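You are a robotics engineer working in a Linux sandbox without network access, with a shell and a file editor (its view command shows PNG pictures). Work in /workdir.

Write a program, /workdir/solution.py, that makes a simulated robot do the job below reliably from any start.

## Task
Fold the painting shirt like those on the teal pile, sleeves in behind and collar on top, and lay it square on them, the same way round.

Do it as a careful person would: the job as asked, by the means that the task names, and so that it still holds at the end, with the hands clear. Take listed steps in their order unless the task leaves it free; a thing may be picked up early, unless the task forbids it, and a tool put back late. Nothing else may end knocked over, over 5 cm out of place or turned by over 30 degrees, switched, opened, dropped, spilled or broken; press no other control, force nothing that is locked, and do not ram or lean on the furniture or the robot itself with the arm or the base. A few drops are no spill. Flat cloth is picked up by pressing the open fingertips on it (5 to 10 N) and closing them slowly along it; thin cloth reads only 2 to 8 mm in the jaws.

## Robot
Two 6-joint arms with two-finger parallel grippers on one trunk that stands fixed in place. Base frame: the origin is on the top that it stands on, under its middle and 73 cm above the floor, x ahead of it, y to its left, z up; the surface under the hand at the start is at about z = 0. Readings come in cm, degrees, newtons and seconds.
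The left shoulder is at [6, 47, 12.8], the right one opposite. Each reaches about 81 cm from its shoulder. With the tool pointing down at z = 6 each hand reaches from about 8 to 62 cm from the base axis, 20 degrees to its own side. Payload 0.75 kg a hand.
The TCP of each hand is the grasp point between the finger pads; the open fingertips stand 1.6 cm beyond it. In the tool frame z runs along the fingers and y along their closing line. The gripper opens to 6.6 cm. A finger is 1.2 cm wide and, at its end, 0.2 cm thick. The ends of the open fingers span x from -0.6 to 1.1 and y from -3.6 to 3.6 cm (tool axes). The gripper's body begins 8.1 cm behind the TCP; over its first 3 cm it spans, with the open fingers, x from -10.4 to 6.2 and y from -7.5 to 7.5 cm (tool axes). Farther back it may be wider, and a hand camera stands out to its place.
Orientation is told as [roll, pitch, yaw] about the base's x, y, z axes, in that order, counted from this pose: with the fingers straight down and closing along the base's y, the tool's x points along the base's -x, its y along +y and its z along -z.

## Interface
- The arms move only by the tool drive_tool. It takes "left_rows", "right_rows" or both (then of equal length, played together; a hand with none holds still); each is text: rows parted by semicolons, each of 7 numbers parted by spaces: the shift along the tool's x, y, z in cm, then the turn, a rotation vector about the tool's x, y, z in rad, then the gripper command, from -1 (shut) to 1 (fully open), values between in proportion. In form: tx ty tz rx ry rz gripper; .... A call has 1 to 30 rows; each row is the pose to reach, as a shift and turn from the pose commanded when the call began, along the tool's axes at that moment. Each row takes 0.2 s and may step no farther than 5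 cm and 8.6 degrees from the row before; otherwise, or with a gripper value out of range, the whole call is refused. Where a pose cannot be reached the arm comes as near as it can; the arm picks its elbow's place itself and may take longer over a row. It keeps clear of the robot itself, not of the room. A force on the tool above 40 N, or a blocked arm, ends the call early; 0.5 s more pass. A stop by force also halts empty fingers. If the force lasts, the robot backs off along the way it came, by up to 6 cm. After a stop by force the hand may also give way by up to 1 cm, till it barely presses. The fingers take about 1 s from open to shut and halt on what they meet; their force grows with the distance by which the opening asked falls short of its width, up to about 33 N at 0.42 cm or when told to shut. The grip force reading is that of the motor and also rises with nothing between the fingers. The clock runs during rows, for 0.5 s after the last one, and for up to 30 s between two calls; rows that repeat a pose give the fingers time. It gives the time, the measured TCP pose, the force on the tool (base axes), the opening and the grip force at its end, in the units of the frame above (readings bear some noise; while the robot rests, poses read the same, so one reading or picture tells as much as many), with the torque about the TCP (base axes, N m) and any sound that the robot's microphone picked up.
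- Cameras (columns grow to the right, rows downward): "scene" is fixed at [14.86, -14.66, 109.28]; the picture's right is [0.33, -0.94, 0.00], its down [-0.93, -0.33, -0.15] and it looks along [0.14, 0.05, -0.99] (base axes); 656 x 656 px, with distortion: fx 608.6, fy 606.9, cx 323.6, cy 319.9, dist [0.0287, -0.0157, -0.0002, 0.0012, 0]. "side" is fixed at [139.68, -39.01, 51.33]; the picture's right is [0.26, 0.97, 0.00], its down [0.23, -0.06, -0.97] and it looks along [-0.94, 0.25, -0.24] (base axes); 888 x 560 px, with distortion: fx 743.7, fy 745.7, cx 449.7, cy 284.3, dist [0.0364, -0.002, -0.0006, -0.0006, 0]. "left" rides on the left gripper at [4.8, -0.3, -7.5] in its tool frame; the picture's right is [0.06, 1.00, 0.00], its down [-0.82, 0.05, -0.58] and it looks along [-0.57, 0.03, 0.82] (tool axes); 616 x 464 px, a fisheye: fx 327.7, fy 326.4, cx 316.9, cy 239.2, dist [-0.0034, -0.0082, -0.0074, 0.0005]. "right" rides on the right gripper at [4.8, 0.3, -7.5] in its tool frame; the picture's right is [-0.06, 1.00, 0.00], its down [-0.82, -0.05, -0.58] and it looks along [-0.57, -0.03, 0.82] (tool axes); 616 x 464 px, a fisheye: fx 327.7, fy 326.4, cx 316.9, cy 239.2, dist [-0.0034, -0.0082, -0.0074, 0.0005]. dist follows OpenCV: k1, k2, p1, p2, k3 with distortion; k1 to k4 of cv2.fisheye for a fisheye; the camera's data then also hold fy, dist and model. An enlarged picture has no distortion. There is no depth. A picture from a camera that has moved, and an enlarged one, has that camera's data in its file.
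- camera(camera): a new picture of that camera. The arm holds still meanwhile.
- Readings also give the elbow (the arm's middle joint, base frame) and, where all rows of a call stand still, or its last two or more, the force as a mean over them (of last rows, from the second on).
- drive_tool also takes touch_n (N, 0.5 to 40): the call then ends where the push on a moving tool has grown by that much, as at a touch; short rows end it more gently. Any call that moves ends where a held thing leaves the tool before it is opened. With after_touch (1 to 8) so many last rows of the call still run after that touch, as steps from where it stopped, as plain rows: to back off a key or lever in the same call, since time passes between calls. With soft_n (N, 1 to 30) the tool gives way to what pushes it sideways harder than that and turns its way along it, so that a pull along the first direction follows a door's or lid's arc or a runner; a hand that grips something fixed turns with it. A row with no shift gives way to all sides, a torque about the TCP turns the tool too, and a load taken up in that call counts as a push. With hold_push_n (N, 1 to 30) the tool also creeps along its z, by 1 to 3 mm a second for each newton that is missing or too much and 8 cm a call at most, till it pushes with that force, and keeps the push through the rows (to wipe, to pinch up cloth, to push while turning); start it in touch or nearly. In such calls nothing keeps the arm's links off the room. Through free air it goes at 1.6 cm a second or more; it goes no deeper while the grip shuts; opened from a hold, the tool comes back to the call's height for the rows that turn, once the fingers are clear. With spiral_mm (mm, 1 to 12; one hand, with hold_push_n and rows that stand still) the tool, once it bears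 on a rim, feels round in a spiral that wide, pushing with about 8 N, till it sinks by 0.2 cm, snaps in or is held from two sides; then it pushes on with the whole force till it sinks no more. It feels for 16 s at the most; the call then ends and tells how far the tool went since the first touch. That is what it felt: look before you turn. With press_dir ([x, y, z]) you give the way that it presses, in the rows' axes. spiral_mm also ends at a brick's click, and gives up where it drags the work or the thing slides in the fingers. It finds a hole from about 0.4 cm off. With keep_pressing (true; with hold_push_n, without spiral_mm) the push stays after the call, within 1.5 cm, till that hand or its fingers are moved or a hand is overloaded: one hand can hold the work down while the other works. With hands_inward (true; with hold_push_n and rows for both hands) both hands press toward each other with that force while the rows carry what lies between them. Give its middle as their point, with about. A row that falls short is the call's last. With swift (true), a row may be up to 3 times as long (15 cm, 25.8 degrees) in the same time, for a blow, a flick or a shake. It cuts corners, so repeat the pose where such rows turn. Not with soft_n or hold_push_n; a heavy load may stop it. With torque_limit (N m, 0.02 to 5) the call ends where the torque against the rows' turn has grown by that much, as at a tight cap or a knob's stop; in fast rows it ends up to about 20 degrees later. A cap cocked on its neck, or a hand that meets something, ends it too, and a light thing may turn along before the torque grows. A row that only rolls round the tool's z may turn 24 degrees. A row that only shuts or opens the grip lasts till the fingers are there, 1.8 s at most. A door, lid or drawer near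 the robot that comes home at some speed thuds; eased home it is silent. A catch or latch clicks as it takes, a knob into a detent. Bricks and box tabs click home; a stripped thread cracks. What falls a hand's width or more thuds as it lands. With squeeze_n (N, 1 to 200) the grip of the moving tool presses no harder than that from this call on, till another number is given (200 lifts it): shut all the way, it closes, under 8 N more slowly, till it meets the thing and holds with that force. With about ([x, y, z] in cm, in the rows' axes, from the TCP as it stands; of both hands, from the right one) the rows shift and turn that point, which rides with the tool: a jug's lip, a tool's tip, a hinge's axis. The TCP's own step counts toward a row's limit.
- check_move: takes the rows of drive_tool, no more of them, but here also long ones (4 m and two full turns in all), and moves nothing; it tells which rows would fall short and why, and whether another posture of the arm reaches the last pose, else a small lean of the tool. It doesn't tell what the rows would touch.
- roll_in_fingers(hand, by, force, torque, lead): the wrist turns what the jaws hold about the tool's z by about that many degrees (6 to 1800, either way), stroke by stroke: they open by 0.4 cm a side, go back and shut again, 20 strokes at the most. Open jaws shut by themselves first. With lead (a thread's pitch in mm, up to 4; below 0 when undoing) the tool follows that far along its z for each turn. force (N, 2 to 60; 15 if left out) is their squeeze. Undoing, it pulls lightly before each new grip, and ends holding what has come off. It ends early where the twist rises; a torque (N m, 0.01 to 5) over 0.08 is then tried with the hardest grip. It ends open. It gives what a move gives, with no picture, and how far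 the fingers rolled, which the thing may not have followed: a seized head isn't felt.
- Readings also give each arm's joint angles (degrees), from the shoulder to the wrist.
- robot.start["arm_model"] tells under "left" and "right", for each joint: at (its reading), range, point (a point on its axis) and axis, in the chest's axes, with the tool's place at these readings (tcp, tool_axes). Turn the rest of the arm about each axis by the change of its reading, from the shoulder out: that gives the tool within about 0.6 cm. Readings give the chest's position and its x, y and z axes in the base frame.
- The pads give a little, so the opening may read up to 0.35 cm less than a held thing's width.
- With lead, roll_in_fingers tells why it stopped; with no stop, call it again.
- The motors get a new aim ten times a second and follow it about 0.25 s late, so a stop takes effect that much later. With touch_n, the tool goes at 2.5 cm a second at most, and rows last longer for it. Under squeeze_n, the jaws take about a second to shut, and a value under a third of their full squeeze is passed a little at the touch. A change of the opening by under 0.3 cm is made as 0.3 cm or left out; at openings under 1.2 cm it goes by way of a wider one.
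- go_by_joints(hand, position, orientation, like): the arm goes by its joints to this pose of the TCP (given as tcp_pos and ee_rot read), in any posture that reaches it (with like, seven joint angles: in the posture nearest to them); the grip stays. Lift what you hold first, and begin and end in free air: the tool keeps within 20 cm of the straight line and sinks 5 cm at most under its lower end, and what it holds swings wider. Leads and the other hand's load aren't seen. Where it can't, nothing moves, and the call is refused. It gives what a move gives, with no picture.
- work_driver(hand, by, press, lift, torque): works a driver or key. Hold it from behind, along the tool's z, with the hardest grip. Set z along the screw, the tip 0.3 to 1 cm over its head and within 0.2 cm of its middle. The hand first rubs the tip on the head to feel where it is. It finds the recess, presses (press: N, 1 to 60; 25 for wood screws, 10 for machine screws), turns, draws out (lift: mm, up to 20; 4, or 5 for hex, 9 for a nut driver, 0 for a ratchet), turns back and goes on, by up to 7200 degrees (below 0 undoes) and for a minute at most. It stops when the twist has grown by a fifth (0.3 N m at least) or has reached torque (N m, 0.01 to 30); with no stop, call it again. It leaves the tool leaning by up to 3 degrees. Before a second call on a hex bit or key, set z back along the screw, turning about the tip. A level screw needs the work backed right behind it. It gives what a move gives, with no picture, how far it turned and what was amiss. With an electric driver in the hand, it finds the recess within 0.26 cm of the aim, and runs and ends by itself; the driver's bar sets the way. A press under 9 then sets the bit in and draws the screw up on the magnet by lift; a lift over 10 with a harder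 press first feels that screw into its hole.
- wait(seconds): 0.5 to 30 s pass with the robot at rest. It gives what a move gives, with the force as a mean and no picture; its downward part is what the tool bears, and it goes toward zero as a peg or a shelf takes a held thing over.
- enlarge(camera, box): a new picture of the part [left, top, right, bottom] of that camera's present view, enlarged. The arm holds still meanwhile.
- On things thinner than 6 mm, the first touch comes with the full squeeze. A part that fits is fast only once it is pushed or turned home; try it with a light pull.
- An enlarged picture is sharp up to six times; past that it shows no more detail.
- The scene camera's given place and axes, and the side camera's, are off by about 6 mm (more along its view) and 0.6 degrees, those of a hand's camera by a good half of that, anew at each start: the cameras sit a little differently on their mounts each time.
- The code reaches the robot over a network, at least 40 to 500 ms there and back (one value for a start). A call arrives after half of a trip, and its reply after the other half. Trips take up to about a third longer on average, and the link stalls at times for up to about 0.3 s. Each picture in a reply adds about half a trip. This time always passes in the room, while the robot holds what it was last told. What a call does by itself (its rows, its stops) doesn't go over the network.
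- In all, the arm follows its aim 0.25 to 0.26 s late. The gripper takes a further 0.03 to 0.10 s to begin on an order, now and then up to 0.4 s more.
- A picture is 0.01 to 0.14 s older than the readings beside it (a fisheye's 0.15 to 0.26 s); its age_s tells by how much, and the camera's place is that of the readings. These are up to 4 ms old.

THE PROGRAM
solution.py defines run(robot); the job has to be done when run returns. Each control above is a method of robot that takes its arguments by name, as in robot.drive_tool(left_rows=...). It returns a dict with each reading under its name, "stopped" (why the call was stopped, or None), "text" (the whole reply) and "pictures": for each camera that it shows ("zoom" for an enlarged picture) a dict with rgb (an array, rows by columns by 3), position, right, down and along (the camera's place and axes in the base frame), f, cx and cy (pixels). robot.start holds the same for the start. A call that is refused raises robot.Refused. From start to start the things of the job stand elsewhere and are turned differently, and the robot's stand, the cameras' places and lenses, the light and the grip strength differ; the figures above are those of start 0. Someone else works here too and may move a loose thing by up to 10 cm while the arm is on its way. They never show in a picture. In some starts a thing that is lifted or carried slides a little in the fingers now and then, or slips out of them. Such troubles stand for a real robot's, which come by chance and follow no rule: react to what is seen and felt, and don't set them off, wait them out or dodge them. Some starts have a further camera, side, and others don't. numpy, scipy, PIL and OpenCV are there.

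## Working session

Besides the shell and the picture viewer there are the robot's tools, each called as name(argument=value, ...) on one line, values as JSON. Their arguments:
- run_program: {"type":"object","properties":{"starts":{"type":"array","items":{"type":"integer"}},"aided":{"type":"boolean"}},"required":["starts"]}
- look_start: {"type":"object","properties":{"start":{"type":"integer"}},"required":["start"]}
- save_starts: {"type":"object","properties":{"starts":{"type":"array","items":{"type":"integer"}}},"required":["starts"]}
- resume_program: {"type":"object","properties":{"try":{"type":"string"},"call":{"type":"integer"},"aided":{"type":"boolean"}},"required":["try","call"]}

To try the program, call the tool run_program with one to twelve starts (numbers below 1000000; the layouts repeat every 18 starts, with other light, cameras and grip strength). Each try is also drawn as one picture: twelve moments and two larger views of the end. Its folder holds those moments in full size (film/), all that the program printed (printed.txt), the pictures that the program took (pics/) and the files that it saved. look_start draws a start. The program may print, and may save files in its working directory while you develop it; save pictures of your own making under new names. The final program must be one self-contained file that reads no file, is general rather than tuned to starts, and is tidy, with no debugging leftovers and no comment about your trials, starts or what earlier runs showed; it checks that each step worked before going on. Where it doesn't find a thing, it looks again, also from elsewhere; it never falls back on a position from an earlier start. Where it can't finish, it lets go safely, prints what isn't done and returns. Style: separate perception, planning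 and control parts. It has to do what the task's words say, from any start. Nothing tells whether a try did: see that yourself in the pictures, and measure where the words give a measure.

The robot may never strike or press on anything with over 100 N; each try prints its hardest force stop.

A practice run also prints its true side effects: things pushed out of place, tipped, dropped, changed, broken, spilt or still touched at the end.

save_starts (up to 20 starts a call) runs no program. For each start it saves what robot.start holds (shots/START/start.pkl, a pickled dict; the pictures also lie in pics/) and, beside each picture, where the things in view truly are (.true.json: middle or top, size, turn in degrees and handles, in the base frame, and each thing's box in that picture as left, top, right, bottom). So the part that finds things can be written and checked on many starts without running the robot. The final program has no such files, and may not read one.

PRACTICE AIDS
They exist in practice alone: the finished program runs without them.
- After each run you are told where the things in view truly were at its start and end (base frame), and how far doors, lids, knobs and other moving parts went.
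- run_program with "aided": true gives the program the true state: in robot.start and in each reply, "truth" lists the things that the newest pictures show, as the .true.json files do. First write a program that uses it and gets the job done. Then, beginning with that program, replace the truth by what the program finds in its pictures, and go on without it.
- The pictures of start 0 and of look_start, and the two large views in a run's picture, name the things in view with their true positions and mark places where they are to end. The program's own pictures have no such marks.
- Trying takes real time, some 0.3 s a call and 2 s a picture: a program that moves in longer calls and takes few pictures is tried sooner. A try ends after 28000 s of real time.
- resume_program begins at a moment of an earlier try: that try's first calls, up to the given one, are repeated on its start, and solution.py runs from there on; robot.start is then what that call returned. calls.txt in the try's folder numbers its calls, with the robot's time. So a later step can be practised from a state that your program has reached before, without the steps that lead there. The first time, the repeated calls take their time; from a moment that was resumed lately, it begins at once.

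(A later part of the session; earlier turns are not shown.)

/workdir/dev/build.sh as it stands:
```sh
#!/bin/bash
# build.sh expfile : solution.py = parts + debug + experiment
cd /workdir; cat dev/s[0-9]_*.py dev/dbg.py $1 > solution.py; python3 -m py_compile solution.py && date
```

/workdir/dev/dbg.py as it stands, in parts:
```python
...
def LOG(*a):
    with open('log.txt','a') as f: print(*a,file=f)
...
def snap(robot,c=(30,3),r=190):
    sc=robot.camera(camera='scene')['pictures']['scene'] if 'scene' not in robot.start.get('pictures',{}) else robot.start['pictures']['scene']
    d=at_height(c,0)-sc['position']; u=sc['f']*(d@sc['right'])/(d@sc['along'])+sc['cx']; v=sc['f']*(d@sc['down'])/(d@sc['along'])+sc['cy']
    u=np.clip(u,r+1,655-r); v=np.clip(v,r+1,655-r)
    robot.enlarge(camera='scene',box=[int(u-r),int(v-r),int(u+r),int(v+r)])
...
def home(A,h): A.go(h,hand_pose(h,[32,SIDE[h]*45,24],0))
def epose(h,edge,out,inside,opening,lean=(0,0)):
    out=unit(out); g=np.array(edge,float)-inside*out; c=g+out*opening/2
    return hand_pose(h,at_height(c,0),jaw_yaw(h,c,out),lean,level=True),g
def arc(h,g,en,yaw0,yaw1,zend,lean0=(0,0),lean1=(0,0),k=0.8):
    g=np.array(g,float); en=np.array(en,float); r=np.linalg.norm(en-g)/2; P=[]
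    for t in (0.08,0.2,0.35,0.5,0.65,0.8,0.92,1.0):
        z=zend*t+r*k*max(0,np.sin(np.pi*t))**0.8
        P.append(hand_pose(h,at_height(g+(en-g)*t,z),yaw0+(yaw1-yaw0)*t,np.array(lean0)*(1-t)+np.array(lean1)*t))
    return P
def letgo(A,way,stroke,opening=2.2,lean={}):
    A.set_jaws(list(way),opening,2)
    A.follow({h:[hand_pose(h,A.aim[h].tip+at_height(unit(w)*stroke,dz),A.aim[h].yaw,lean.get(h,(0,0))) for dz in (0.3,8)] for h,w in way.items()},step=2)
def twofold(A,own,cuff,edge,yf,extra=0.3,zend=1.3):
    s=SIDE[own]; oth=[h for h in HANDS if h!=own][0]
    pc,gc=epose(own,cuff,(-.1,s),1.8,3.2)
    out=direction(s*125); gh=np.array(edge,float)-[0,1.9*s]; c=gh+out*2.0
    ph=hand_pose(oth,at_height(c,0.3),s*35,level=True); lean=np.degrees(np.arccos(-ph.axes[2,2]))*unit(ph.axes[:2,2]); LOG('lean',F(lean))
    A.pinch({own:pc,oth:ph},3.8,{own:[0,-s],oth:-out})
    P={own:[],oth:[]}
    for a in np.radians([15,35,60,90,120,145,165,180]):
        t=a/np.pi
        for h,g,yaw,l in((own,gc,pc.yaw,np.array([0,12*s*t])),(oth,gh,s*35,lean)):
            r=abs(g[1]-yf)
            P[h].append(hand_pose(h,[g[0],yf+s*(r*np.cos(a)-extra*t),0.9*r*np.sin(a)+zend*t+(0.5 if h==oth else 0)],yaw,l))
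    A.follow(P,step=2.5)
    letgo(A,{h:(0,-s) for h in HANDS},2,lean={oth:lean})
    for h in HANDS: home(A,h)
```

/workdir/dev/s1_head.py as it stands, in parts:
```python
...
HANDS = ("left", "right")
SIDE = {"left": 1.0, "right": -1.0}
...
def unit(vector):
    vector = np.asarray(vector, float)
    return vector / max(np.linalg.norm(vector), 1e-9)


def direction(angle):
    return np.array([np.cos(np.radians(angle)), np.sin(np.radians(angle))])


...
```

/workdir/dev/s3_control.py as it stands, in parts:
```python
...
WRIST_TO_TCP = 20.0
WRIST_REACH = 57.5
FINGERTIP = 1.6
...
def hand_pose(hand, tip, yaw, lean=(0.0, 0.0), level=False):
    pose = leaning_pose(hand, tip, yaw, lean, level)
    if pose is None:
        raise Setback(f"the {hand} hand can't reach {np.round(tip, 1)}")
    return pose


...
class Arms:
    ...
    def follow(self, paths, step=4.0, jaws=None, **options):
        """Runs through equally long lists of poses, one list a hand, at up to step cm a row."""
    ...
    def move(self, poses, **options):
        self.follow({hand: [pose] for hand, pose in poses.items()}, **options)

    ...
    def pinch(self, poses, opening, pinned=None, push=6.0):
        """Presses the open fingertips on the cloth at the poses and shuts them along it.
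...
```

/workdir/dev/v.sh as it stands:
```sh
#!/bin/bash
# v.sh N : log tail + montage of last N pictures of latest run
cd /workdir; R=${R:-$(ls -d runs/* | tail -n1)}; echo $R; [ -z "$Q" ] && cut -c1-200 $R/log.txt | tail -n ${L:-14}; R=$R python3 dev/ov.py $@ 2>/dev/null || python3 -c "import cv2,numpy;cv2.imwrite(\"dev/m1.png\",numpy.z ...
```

resume_program(try="029_start0", call=24, aided=true)

```text
start 0: the program ran to its end; ended at 87 s after 16 calls; force stops 0; side effects: smock is still touched; picture: runs/030_start0/film.png
truly, at the start (base frame, cm): teal painting shirt middle [31.2, 23.9, 3.2], its own corners (two of the hem, then the upper outer ends) [[23.6, 21.7, 0.1], [30.5, 24.1, 0.1], [38.2, 15.3, 0.1], [24.2, 30.2, 0.1]], the middle of its top edge [39.9, 23.5, 0.5], 20% lying open; folded teal shirt middle [34.0, 47.7, 3.1], turned 104.0 degrees; folded teal shirt middle [33.0, 46.5, 1.0], turned 101.0 degrees
truly, at the end (base frame, cm): teal painting shirt middle [25.7, 0.6, 1.3], its own corners (two of the hem, then the upper outer ends) [[48.2, 5.0, 2.0], [45.8, -4.9, 0.2], [16.6, -0.9, 7.9], [15.9, -4.4, 1.3]], the middle of its top edge [7.0, 0.7, 0.2], 47% lying open
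EXC Setback('right hand out of reach, approached as far as the arm can: row 14 (row 14: the arm would meet the other arm; short by 2.3 cm and 1.0 degrees)')
```

```bash
cd /workdir && B='(0,56,-28,32,7)' L=90 dev/v.sh 3 | grep -v pic | grep -E "n4 6.0|n5 6.0|lean|Setb|Error|:" | cut -c1-170 | head -n 16
```

```text
lean [36.0,36.0]
  drive t58.5 r63 n5 6.0 l tip[16.1,25.5,0.6] err[0.6,0.1,-0.4] F[0.0,-0.0,4.0] o3.76 r tip[43.2,17.6,0.8] err[1.6,0.5,-0.5] F[-7.0,-17.0,3.0] o3.80 
  drive t60.1 r69 n4 6.0 l tip[16.1,24.0,0.4] err[0.6,0.4,-0.7] F[-3.0,8.0,14.0] o0.22 r tip[44.0,16.8,0.5] err[1.4,1.2,-0.9] F[4.0,15.0,4.0] o0.22 
lean [40.0,-28.0]
  drive t81.8 r121 n5 6.0 r tip[18.0,-21.1,-0.0] err[0.1,-0.0,-1.0] F[-0.0,-2.0,11.0] o3.78 l tip[41.9,-14.7,1.0] err[0.1,0.0,-0.3] F[-7.0,14.0,7.0] o3.80 
  drive t83.4 r128 n4 6.0 r tip[18.0,-19.5,0.0] err[0.1,-0.3,-1.0] F[-2.0,-9.0,11.0] o0.26 l tip[42.8,-14.0,1.0] err[-0.1,-0.8,-0.3] F[3.0,-14.0,8.0] o0.20 
Traceback (most recent call last):
<run_path>.Setback: right hand out of reach, approached as far as the arm can: row 14 (row 14: the arm would meet the other arm; short by 2.3 cm and 1.0 degrees)
23:26
```

View /workdir/dev/m1.png

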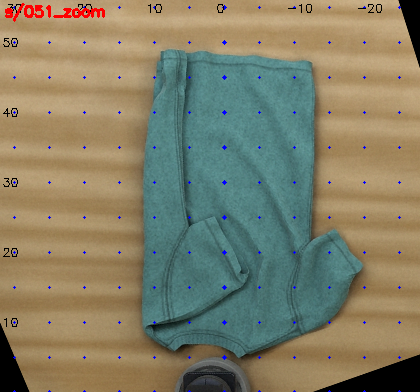

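```bash
cd /workdir; python3 - <<'E'
s=open('/workdir/dev/dbg.py').read()
s=s.replace("(own,gc,pc.yaw,np.array([0,12*s*t])),(oth,gh,s*35,lean))","(own,gc,pc.yaw,(0,0)),(oth,gh,s*42,lean*(1-0.6*t)))").replace("lean={oth:lean})","lean={oth:lean*0.4})").replace("s*35,level","s*42,level").replace("direction(s*125)","direction(s*132)").replace("twofold(A,own,cuff,edge,yf,extra=0.3","twofold(A,own,cuff,edge,yf,extra=0.0")
open('/workdir/dev/dbg.py','w').write(s)
E
sed -i 's/WRIST_REACH = 57.5/WRIST_REACH = 58.0/' dev/s3_control.py
cat > dev/exp.py <<'E'
def experiment(robot,A):
    twofold(A,'left',(15.8,25.7),(43.5,17.1),10.5)
    twofold(A,'right',(18.0,-21.4),(43,-14.8),-8.6,zend=1.6); snap(robot)
    T={h:epose(h,e,(-.9,.42*SIDE[h]),3,4.6,np.array([-.42,-.9*SIDE[h]])*26) for h,e in (('left',(7.3,8.0)),('right',(7.0,-7.0)))}
    L0={h:np.degrees(np.arccos(-T[h][0].axes[2,2]))*unit(T[h][0].axes[:2,2]) for h in HANDS}; LOG('lean',L0)
    A.move({h:hand_pose(h,[16,SIDE[h]*14,14],T[h][0].yaw,[0,-20*SIDE[h]]) for h in HANDS})
    A.pinch({h:T[h][0] for h in HANDS},4.6,{h:[.9,-.42*SIDE[h]] for h in HANDS})
    A.follow({h:arc(h,T[h][1],(47.8,T[h][1][1]),T[h][0].yaw,T[h][0].yaw+50*SIDE[h],2.3,L0[h],np.array([0,-SIDE[h]])*32) for h in HANDS},step=2.5)
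    letgo(A,{h:(1,.2*SIDE[h]) for h in HANDS},3,lean={h:[0,-32*SIDE[h]] for h in HANDS})
    for h in HANDS: home(A,h)
    snap(robot); robot.camera(camera='side'); robot.wait(seconds=0.5)
E
dev/build.sh dev/exp.py
```

```text
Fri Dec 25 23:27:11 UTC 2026
```

resume_program(try="029_start0", call=24, aided=true)

```text
start 0: the program ran to its end; ended at 137 s after 34 calls; force stops 0; side effects: none; picture: runs/031_start0/film.png
truly, at the start (base frame, cm): teal painting shirt middle [31.2, 23.9, 3.2], its own corners (two of the hem, then the upper outer ends) [[23.6, 21.7, 0.1], [30.5, 24.1, 0.1], [38.2, 15.3, 0.1], [24.2, 30.2, 0.1]], the middle of its top edge [39.9, 23.5, 0.5], 20% lying open; folded teal shirt middle [34.0, 47.7, 3.1], turned 104.0 degrees; folded teal shirt middle [33.0, 46.5, 1.0], turned 101.0 degrees
truly, at the end (base frame, cm): teal painting shirt middle [38.5, 1.4, 1.7], its own corners (two of the hem, then the upper outer ends) [[49.5, 7.7, 1.2], [47.3, -5.1, 0.3], [39.9, 0.8, 2.0], [35.2, -1.4, 0.8]], the middle of its top edge [49.2, 1.5, 0.8], 26% lying open; folded teal shirt middle [34.0, 47.7, 3.1], turned 104.0 degrees; folded teal shirt middle [33.0, 46.5, 1.0], turned 101.0 degrees
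```

```bash
cd /workdir && B='(0,56,-28,32,7)' L=90 dev/v.sh 3 | grep -v pic | grep -E "n4 6.0|lean|Setb|Error|:" | cut -c1-170 | head -n 16
```

```text
lean [38.0,34.0]
  drive t60.1 r12 n4 6.0 l tip[16.1,24.0,0.4] err[0.6,0.4,-0.6] F[-3.0,8.0,14.0] o0.22 r tip[44.5,16.7,0.5] err[1.8,1.1,-0.8] F[-3.0,-2.0,6.0] o0.26 
lean [30.0,-28.0]
  drive t86.9 r80 n4 6.0 r tip[18.0,-19.6,-0.0] err[0.1,-0.3,-1.0] F[-2.0,-9.0,11.0] o0.28 l tip[42.9,-13.9,1.1] err[0.0,-0.7,-0.3] F[6.0,-14.0,9.0] o0.26 
lean {'left': array([-14.92, -33.4 ]), 'right': array([-16.92,  35.4 ])}
  drive t115.8 r160 n4 6.0 l tip[9.6,6.6,1.2] err[-0.4,-0.2,0.2] F[-4.0,7.0,12.0] o0.22 r tip[9.1,-5.3,0.5] err[-0.6,0.4,-0.5] F[-5.0,-5.0,8.0] o0.44 
23:31
```

View /workdir/dev/m1.png

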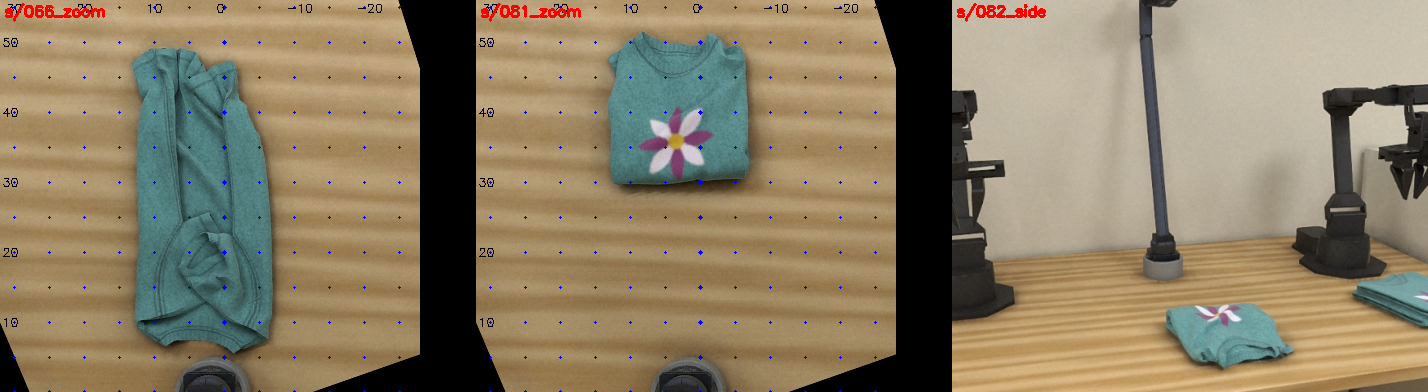

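```bash
cd /workdir; ls dev; cat dev/s1_head.py dev/s3_control.py
```

```text
base0.py
build.sh
dbg.py
exp.py
geo.py
m1.png
m2.png
mont.py
ov.py
s1_head.py
s3_control.py
show.sh
v.sh
"""Spread a crumpled shirt, fold it like those on the pile and lay it on them.

Lengths are in cm and angles in degrees, in the base frame, unless said otherwise.
"""
from dataclasses import dataclass, replace

import cv2
import numpy as np
from scipy import ndimage, optimize
from scipy.spatial.transform import Rotation

HANDS = ("left", "right")
SIDE = {"left": 1.0, "right": -1.0}


class Setback(Exception):
    """A step did not work; the shirt has to be looked at again."""


def unit(vector):
    vector = np.asarray(vector, float)
    return vector / max(np.linalg.norm(vector), 1e-9)


def direction(angle):
    return np.array([np.cos(np.radians(angle)), np.sin(np.radians(angle))])


def bearing(vector):
    return np.degrees(np.arctan2(vector[1], vector[0]))


def wrapped(angle, period=360.0):
    return (angle + period / 2) % period - period / 2


def at_height(point, z):
    return np.array([point[0], point[1], z], float)


def turn_matrix(rotation_vector):
    return Rotation.from_rotvec(rotation_vector).as_matrix()


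# ---------------------------------------------------------------------------
# Control: arm geometry
# ---------------------------------------------------------------------------

SHOULDER = {hand: np.array([6.0, 47.0 * SIDE[hand], 12.8]) for hand in HANDS}
TOOL_DOWN = np.diag([-1.0, 1.0, -1.0])
WRIST_TO_TCP = 20.0
WRIST_REACH = 58.0
FINGERTIP = 1.6
FULL_OPENING = 6.6
ARM_LENGTH = 60.6
EXTRA_LEANS = np.array([(x, y) for x in range(-90, 91, 2) for y in range(-90, 91, 2) if np.hypot(x, y) <= 90], float)


@dataclass
class Pose:
    position: np.ndarray
    axes: np.ndarray

    def shifted(self, shift):
        return Pose(self.position + np.asarray(shift, float), self.axes)

    def toward(self, other, share):
        turn = Rotation.from_matrix(self.axes.T @ other.axes).as_rotvec()
        return Pose(self.position + share * (other.position - self.position),
                    self.axes @ turn_matrix(share * turn))

    def angle_to(self, other):
        return np.degrees(Rotation.from_matrix(self.axes.T @ other.axes).magnitude())

    @property
    def tip(self):
        return self.position + FINGERTIP * self.axes[:, 2]

    @property
    def yaw(self):
        """The turn about the vertical that remains once the lean is taken out."""
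        upright = Rotation.align_vectors([[0, 0, -1.0]], [self.axes[:, 2]])[0].as_matrix() @ self.axes
        return bearing(-upright[:2, 0])


def outward(hand, point):
    return unit(np.asarray(point, float)[:2] - SHOULDER[hand][:2])


def tool_pose(tip, yaw, lean=(0.0, 0.0)):
    """The pose with the fingertips at tip, closing across yaw, and pointing lean degrees off straight down."""
    axes = turn_matrix(np.radians([lean[1], -lean[0], 0.0])) @ turn_matrix([0, 0, np.radians(yaw)]) @ TOOL_DOWN
    return Pose(np.asarray(tip, float) - FINGERTIP * axes[:, 2], axes)


def pointing(leans):
    """The direction of the fingers for each lean."""
    angle = np.radians(np.linalg.norm(leans, axis=-1, keepdims=True))
    return np.concatenate([np.radians(leans) * np.sinc(angle / np.pi), -np.cos(angle)], axis=-1)


def within_reach(hand, tip, fingers):
    """For each finger direction, whether the wrist is neither too far out, too near the trunk nor bent too far."""
    wrist = np.asarray(tip, float) - (WRIST_TO_TCP + FINGERTIP) * fingers
    arm = wrist - SHOULDER[hand]
    length, span = np.linalg.norm(arm, axis=1), np.linalg.norm(arm[:, :2], axis=1)
    aside = SIDE[hand] * wrist[:, 1]
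    clear = wrist[:, 0] > 17.0 - np.where(aside > 0, 0.2 * np.minimum(aside, 22.0), 0.35 * aside)
    slope = np.arctan2(span, arm[:, 2]) + np.arccos(np.minimum(length / ARM_LENGTH, 1.0))
    bend = np.sin(slope) * np.sum(arm[:, :2] * fingers[:, :2], axis=1) / span + np.cos(slope) * fingers[:, 2]
    return clear & (length > 16.0) & (length < WRIST_REACH) & (bend > np.cos(np.radians(118.0)))


def leaning_pose(hand, tip, yaw, lean=(0.0, 0.0), level=False):
    """tool_pose with the least further lean that the arm needs, or None; level keeps the fingertips equally high."""
    leans = np.asarray(lean, float) + EXTRA_LEANS
    cost = np.linalg.norm(EXTRA_LEANS, axis=1)
    if level:
        askew = np.abs(leans @ direction(yaw + 90.0))
        cost = np.where((askew < 12.0) & (np.linalg.norm(leans, axis=1) < 52.0), cost + 6.0 * askew, np.inf)
    cost[~within_reach(hand, tip, pointing(leans))] = np.inf
    best = np.argmin(cost)
    return tool_pose(tip, yaw, leans[best]) if np.isfinite(cost[best]) else None


def hand_pose(hand, tip, yaw, lean=(0.0, 0.0), level=False):
    pose = leaning_pose(hand, tip, yaw, lean, level)
    if pose is None:
        raise Setback(f"the {hand} hand can't reach {np.round(tip, 1)}")
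    return pose


def jaw_yaw(hand, point, closing, near=None):
    """The yaw, nearest to near or to the arm's own direction, at which the jaws close along the given line."""
    near = bearing(outward(hand, point)) if near is None else near
    return near + wrapped(bearing(closing) + 90.0 - near, 180.0)


# ---------------------------------------------------------------------------
# Control: motion
# ---------------------------------------------------------------------------

class Arms:
    """Moves the hands along paths given in the base frame."""

    ROWS_PER_CALL = 30
    TURN_PER_ROW = 8.0
    PRESS_DEPTH = 0.6

    def __init__(self, robot):
        self.robot = robot
        self.reading = robot.start if "time" in robot.start else robot.wait(seconds=0.5)
        self.aim = {hand: self.pose(hand) for hand in HANDS}
        self.jaws = {hand: self.opening(hand) if self.opening(hand) > 1.5 else 0.0 for hand in HANDS}

    def pose(self, hand):
        turn = Rotation.from_euler("xyz", self.reading[f"{hand}_ee_rot"], degrees=True)
        return Pose(np.array(self.reading[f"{hand}_tcp_pos"], float), turn.as_matrix() @ TOOL_DOWN)

    def opening(self, hand):
        return self.reading[f"{hand}_opening"]

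    def drive(self, steps, **options):
        """One call with a list of (pose, jaw opening) for each hand; returns why it ended early, or None."""
        rows = {}
        for hand, sequence in steps.items():
            start = self.aim[hand]
            rows[f"{hand}_rows"] = "; ".join(
                " ".join(f"{value:.4f}" for value in (
                    *start.axes.T @ (pose.position - start.position),
                    *Rotation.from_matrix(start.axes.T @ pose.axes).as_rotvec(),
                    2.0 * jaws / FULL_OPENING - 1.0))
                for pose, jaws in sequence)
        self.reading = self.robot.drive_tool(**rows, **options)
        short = [line for line in self.reading["text"].splitlines() if "out of reach" in line]
        trouble = self.reading["stopped"] or (short[0] if short else None)
        for hand, sequence in steps.items():
            pose, self.jaws[hand] = sequence[-1]
            self.aim[hand] = self.pose(hand) if trouble else pose
        return trouble

    def follow(self, paths, step=4.0, jaws=None, **options):
        """Runs through equally long lists of poses, one list a hand, at up to step cm a row."""
        last = {hand: self.aim[hand] for hand in paths}
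        steps = {hand: [] for hand in paths}
        for poses in zip(*paths.values()):
            goal = dict(zip(paths, poses))
            count = int(np.ceil(max(max(np.linalg.norm(goal[hand].position - last[hand].position) / step,
                                        last[hand].angle_to(goal[hand]) / self.TURN_PER_ROW, 1.0)
                                    for hand in paths)))
            for hand in paths:
                opening = self.jaws[hand] if jaws is None else jaws
                steps[hand] += [(last[hand].toward(goal[hand], (k + 1) / count), opening) for k in range(count)]
            last = goal
        for first in range(0, max(map(len, steps.values())), self.ROWS_PER_CALL):
            trouble = self.drive({hand: rows[first:first + self.ROWS_PER_CALL] for hand, rows in steps.items()},
                                 **options)
            if trouble:
                raise Setback(trouble)

    def move(self, poses, **options):
        self.follow({hand: [pose] for hand, pose in poses.items()}, **options)

    def set_jaws(self, hands, opening, rows=1, **options):
        return self.drive({hand: [(self.aim[hand], self.jaws[hand] + (opening - self.jaws[hand]) * (k + 1) / rows)
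                                  for k in range(rows)] for hand in hands}, **options)

    def settle(self, poses):
        """Takes out what the soft joints leave of the way, sideways; returns the poses to ask for."""
        return {hand: pose.shifted(0.8 * (pose.position - self.pose(hand).position) * [1, 1, 0])
                for hand, pose in poses.items()}

    def pinch(self, poses, opening, pinned=None, push=6.0):
        """Presses the open fingertips on the cloth at the poses and shuts them along it.

        pinned gives, for a hand, the way from the middle of the jaws to a finger that is to stay where it is.
        """
        self.follow({hand: [pose.shifted([0, 0, 9.0]), pose.shifted([0, 0, 3.0])] for hand, pose in poses.items()},
                    jaws=opening)
        self.move({hand: pose.shifted([0, 0, 1.0]) for hand, pose in self.settle(poses).items()}, step=1.5)
        self.set_jaws(poses, opening, 5, hold_push_n=push)
        steps = {}
        for hand in poses:
            slide = at_height(pinned[hand], 0) * opening / 2 if pinned else np.zeros(3)
            steps[hand] = [(self.aim[hand].shifted(slide * share), opening * (1 - share))
                           for share in (0.25, 0.5, 0.75, 1.0)]
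        interrupted = self.drive(steps, hold_push_n=push)
        if interrupted:
            self.set_jaws(poses, 0.0, 2)
            return
        for hand in poses:
            sunk = self.pose(hand).position[2] - self.PRESS_DEPTH - self.aim[hand].position[2]
            self.aim[hand] = self.aim[hand].shifted([0, 0, sunk])

    def go(self, hand, pose):
        """Goes by the joints through free air, which also makes the commanded pose a known one again."""
        turn = Rotation.from_matrix(pose.axes @ TOOL_DOWN).as_euler("xyz", degrees=True)
        self.reading = self.robot.go_by_joints(hand=hand, position=pose.position.tolist(), orientation=turn.tolist())
        self.aim[hand] = self.pose(hand) if self.reading["stopped"] else pose
```

```bash
cd /workdir; cat dev/dbg.py dev/exp.py dev/v.sh dev/build.sh dev/geo.py dev/mont.py dev/ov.py; tail -5 runs/031_start0/calls.txt
```

```text
# ---- dev only
import time, json
_T0 = time.time()
def LOG(*a):
    with open('log.txt','a') as f: print(*a,file=f)
def F(v,n=1): return str(np.round(np.asarray(v,float),n).tolist()).replace(' ','')
_drive=Arms.drive
def _d(self,steps,**o):
    want={h:s[-1][0] for h,s in steps.items()}
    t=_drive(self,steps,**o)
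    LOG('  drive t%.1f r%d n%d'%(self.reading['time'],time.time()-_T0,len(next(iter(steps.values())))),o.get('hold_push_n',''),*['%s tip%s err%s F%s o%.2f'%(h[0],F(self.pose(h).tip),F(self.pose(h).position-want[h].position),F(self.reading[h+'_contact_force'],0),self.opening(h)) for h in steps],t or '')
    return t
Arms.drive=_d
class Spy:
    def __init__(s,r): s._r=r; s.start=r.start; s.Refused=r.Refused; s.truth=r.start.get('truth'); s.n=0
    def __getattr__(s,k):
        f=getattr(s._r,k)
        def g(**kw):
            r=f(**kw); s.n+=1
            if r.get('truth'): s.truth=r['truth']
            if k in('camera','enlarge'):
                t=s.shirt(); LOG('  pic',s.n,kw.get('camera'),*([F(t['own_corners']),F(t['neck']),t['lies_open'],t['top_z']] if t else []))
            return r
        return g
    def shirt(s):
        for t in s.truth or []:
            if 'painting' in t['name']: return t
def park(A,z=14):
    A.follow({h:[Pose(at_height(A.aim[h].position,max(z,A.aim[h].position[2])),A.aim[h].axes),hand_pose(h,[32,SIDE[h]*45,24],0)] for h in HANDS})
def snap(robot,c=(30,3),r=190):
    sc=robot.camera(camera='scene')['pictures']['scene'] if 'scene' not in robot.start.get('pictures',{}) else robot.start['pictures']['scene']
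    d=at_height(c,0)-sc['position']; u=sc['f']*(d@sc['right'])/(d@sc['along'])+sc['cx']; v=sc['f']*(d@sc['down'])/(d@sc['along'])+sc['cy']
    u=np.clip(u,r+1,655-r); v=np.clip(v,r+1,655-r)
    robot.enlarge(camera='scene',box=[int(u-r),int(v-r),int(u+r),int(v+r)])
def run(robot):
    import traceback
    robot=Spy(robot)
    try: experiment(robot,Arms(robot))
    except Exception as e:
        LOG(traceback.format_exc()); print('EXC',repr(e)[:200])
def xfold(A,h,edge,out,en,comb,inside=2.2,opening=3.6,zend=1.2,lean=25,stroke=4.5):
    edge=np.array(edge,float); out=unit(out); comb=unit(comb); en=np.array(en,float); g=edge-inside*out; c=g+out*opening/2
    yaw=jaw_yaw(h,c,out); p=hand_pose(h,at_height(c,0),yaw,level=True)
    A.pinch({h:p},opening,{h:-out})
    r=np.linalg.norm(en-g)/2; turn=wrapped(bearing(comb)-bearing(out),180)
    if abs(turn)>45: turn=SIDE[h]*(abs(wrapped(bearing(out)-90,180))+abs(wrapped(bearing(comb)-90,180)))
    P=[]
    for t in (0.12,0.3,0.5,0.7,0.88,1.0):
        q=g+(en-g)*t; z=zend*t+r*0.8*np.sin(np.pi*t)**0.8 if t<1 else zend
        P.append(hand_pose(h,at_height(q,z),yaw+turn*t,-comb*lean*t))
    A.follow({h:P},step=2.5)
    A.set_jaws([h],2.5,2)
    a=A.aim[h]
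    A.follow({h:[hand_pose(h,at_height(en+comb*stroke,z),yaw+turn,-comb*lean) for z in (zend-0.2,9)]},step=2)
def home(A,h): A.go(h,hand_pose(h,[32,SIDE[h]*45,24],0))
def epose(h,edge,out,inside,opening,lean=(0,0)):
    out=unit(out); g=np.array(edge,float)-inside*out; c=g+out*opening/2
    return hand_pose(h,at_height(c,0),jaw_yaw(h,c,out),lean,level=True),g
def arc(h,g,en,yaw0,yaw1,zend,lean0=(0,0),lean1=(0,0),k=0.8):
    g=np.array(g,float); en=np.array(en,float); r=np.linalg.norm(en-g)/2; P=[]
    for t in (0.08,0.2,0.35,0.5,0.65,0.8,0.92,1.0):
        z=zend*t+r*k*max(0,np.sin(np.pi*t))**0.8
        P.append(hand_pose(h,at_height(g+(en-g)*t,z),yaw0+(yaw1-yaw0)*t,np.array(lean0)*(1-t)+np.array(lean1)*t))
    return P
def letgo(A,way,stroke,opening=2.2,lean={}):
    A.set_jaws(list(way),opening,2)
    A.follow({h:[hand_pose(h,A.aim[h].tip+at_height(unit(w)*stroke,dz),A.aim[h].yaw,lean.get(h,(0,0))) for dz in (0.3,8)] for h,w in way.items()},step=2)
def twofold(A,own,cuff,edge,yf,extra=0.0,zend=1.3):
    s=SIDE[own]; oth=[h for h in HANDS if h!=own][0]
    pc,gc=epose(own,cuff,(-.1,s),1.8,3.2)
    out=direction(s*132); gh=np.array(edge,float)-[0,1.9*s]; c=gh+out*2.0
    ph=hand_pose(oth,at_height(c,0.3),s*42,level=True); lean=np.degrees(np.arccos(-ph.axes[2,2]))*unit(ph.axes[:2,2]); LOG('lean',F(lean))
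    A.pinch({own:pc,oth:ph},3.8,{own:[0,-s],oth:-out})
    P={own:[],oth:[]}
    for a in np.radians([15,35,60,90,120,145,165,180]):
        t=a/np.pi
        for h,g,yaw,l in((own,gc,pc.yaw,(0,0)),(oth,gh,s*42,lean*(1-0.6*t))):
            r=abs(g[1]-yf)
            P[h].append(hand_pose(h,[g[0],yf+s*(r*np.cos(a)-extra*t),0.9*r*np.sin(a)+zend*t+(0.5 if h==oth else 0)],yaw,l))
    A.follow(P,step=2.5)
    letgo(A,{h:(0,-s) for h in HANDS},2,lean={oth:lean*0.4})
    for h in HANDS: home(A,h)
def experiment(robot,A):
    twofold(A,'left',(15.8,25.7),(43.5,17.1),10.5)
    twofold(A,'right',(18.0,-21.4),(43,-14.8),-8.6,zend=1.6); snap(robot)
    T={h:epose(h,e,(-.9,.42*SIDE[h]),3,4.6,np.array([-.42,-.9*SIDE[h]])*26) for h,e in (('left',(7.3,8.0)),('right',(7.0,-7.0)))}
    L0={h:np.degrees(np.arccos(-T[h][0].axes[2,2]))*unit(T[h][0].axes[:2,2]) for h in HANDS}; LOG('lean',L0)
    A.move({h:hand_pose(h,[16,SIDE[h]*14,14],T[h][0].yaw,[0,-20*SIDE[h]]) for h in HANDS})
    A.pinch({h:T[h][0] for h in HANDS},4.6,{h:[.9,-.42*SIDE[h]] for h in HANDS})
    A.follow({h:arc(h,T[h][1],(47.8,T[h][1][1]),T[h][0].yaw,T[h][0].yaw+50*SIDE[h],2.3,L0[h],np.array([0,-SIDE[h]])*32) for h in HANDS},step=2.5)
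    letgo(A,{h:(1,.2*SIDE[h]) for h in HANDS},3,lean={h:[0,-32*SIDE[h]] for h in HANDS})
    for h in HANDS: home(A,h)
    snap(robot); robot.camera(camera='side'); robot.wait(seconds=0.5)
#!/bin/bash
# v.sh N : log tail + montage of last N pictures of latest run
cd /workdir; R=${R:-$(ls -d runs/* | tail -n1)}; echo $R; [ -z "$Q" ] && cut -c1-200 $R/log.txt | tail -n ${L:-14}; R=$R python3 dev/ov.py $@ 2>/dev/null || python3 -c "import cv2,numpy;cv2.imwrite(\"dev/m1.png\",numpy.zeros((8,8),\"u1\"))"; date +%H:%M
#!/bin/bash
# build.sh expfile : solution.py = parts + debug + experiment
cd /workdir; cat dev/s[0-9]_*.py dev/dbg.py $1 > solution.py; python3 -m py_compile solution.py && date
import numpy as np, cv2, pickle, json
def project(c,P):
    P=np.asarray(P,float)-np.asarray(c['position'])
    x=P@np.asarray(c['right']);y=P@np.asarray(c['down']);z=P@np.asarray(c['along'])
    d=c.get('dist'); fy=c.get('fy',c['f'])
    if c.get('model')=='fisheye':
        r=np.hypot(x,y)+1e-9; t=np.arctan2(r,z); t2=t*t
        td=t*(1+t2*(d[0]+t2*(d[1]+t2*(d[2]+t2*d[3]))))
        u,v=x/r*td,y/r*td; ok=t<1.15
    else:
        ok=z>1; z=np.where(ok,z,1); u,v=x/z,y/z
        if d is not None:
            r2=u*u+v*v; ok=ok&(r2<2); k=1+r2*(d[0]+r2*(d[1]+r2*d[4]))
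            u,v=u*k+2*d[2]*u*v+d[3]*(r2+2*u*u), v*k+d[2]*(r2+2*v*v)+2*d[3]*u*v
    return np.where(ok,c['f']*u+c['cx'],-1e4),np.where(ok,fy*v+c['cy'],-1e4)
def ortho(c,x0=-20,x1=80,y0=-80,y1=80,s=4,z=0):
    xs=x1-(np.arange(int((x1-x0)*s))+.5)/s; ys=y1-(np.arange(int((y1-y0)*s))+.5)/s
    X,Y=np.meshgrid(xs,ys,indexing='ij')
    u,v=project(c,np.stack([X,Y,np.full_like(X,z)],-1))
    return cv2.remap(np.ascontiguousarray(c['rgb'][...,::-1]),u.astype('f4'),v.astype('f4'),cv2.INTER_LINEAR)
def grid(im,x0=-20,x1=80,y0=-80,y1=80,s=4,step=10):
    im=im.copy()
    for x in range(int(np.ceil(x0/step))*step,int(x1)+1,step):
        for y in range(int(np.ceil(y0/step))*step,int(y1)+1,step):
            cv2.circle(im,(int((y1-y)*s),int((x1-x)*s)),1 if (x and y) else 2,(255,0,0),-1)
    return im
def load(png):
    c=json.load(open(png[:-4]+'.json')); c['rgb']=cv2.imread(png)[...,::-1].copy(); return c
import sys,cv2,numpy as np
def mont(ims,cols,w=None,labels=None):
    out=[]
    for i,im in enumerate(ims):
        if isinstance(im,str): im=cv2.imread(im)
        if w: im=cv2.resize(im,(w,int(im.shape[0]*w/im.shape[1])),interpolation=cv2.INTER_AREA)
        im=im.copy()
        if labels: cv2.putText(im,str(labels[i]),(4,16),0,0.5,(0,0,255),2)
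        out.append(im)
    H=max(i.shape[0] for i in out);W=max(i.shape[1] for i in out)
    rows=(len(out)+cols-1)//cols
    M=np.zeros((rows*H,cols*W,3),np.uint8)
    for i,im in enumerate(out):
        M[i//cols*H:i//cols*H+im.shape[0],i%cols*W:i%cols*W+im.shape[1]]=im
    return M
if __name__=='__main__':
    import os
    fs=sys.argv[4:]
    cv2.imwrite(sys.argv[1],mont(fs,int(sys.argv[2]),int(sys.argv[3]),['/'.join(f.split('/')[-3:])[-30:] for f in fs]))
import sys; sys.path.insert(0,'/workdir/dev')
from geo import *; from mont import mont
def ov(png,x0=-5,x1=60,y0=-40,y1=60,s=7,z=0.5):
    c=load(png); im=ortho(c,x0,x1,y0,y1,s,z); im=grid(im,x0,x1,y0,y1,s,5)
    for x in range(int(np.ceil(x0/10))*10,int(x1),10): cv2.putText(im,str(x),(2,int((x1-x)*s)+4),0,0.4,(0,0,0),1)
    for y in range(int(np.ceil(y0/10))*10,int(y1),10): cv2.putText(im,str(y),(int((y1-y)*s)-8,12),0,0.4,(0,0,0),1)
    return im
def auto(run,n,skip=0):
    import glob,os
    fs=[f for f in sorted(glob.glob(run+'/pics/*.png')) if '/000_' not in f]
    fs=[f for i,f in enumerate(fs) if not ('scene' in f and i+1<len(fs) and 'zoom' in fs[i+1])]
    fs=fs[-n-skip:len(fs)-skip]; ims=[]
    for f in fs:
        c=load(f)
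        if c['along'][2]<-0.9 and c['position'][2]>80: ims.append(ov(f,*eval(os.environ.get('B','(2,58,-32,36,7)'))))
        elif 'side' in f: ims.append(cv2.imread(f)[30:480,210:800] if 0 else cv2.resize(cv2.imread(f)[20:500,200:783],(476,392),interpolation=cv2.INTER_AREA))
        else: ims.append(cv2.resize(cv2.imread(f),(476,int(476*c['rgb'].shape[0]/c['rgb'].shape[1])),interpolation=cv2.INTER_AREA)[:392])
    return mont(ims,min(len(ims),2) if len(ims) in (1,2,4) else 3,None,[f[-14:-4] for f in fs])
if __name__=='__main__':
    import glob,os
    if sys.argv[1].isdigit(): cv2.imwrite('/workdir/dev/m1.png',auto(os.environ.get('R') or sorted(glob.glob('/workdir/runs/*'))[-1],int(sys.argv[1]),int(sys.argv[2]) if len(sys.argv)>2 else 0))
    else: cv2.imwrite('/workdir/dev/m1.png',mont([ov(f) for f in sys.argv[1:]],2))
54 133.9 s go_by_joints
55 134.3 s camera
56 134.8 s enlarge
57 135.2 s camera
58 136.7 s wait
```

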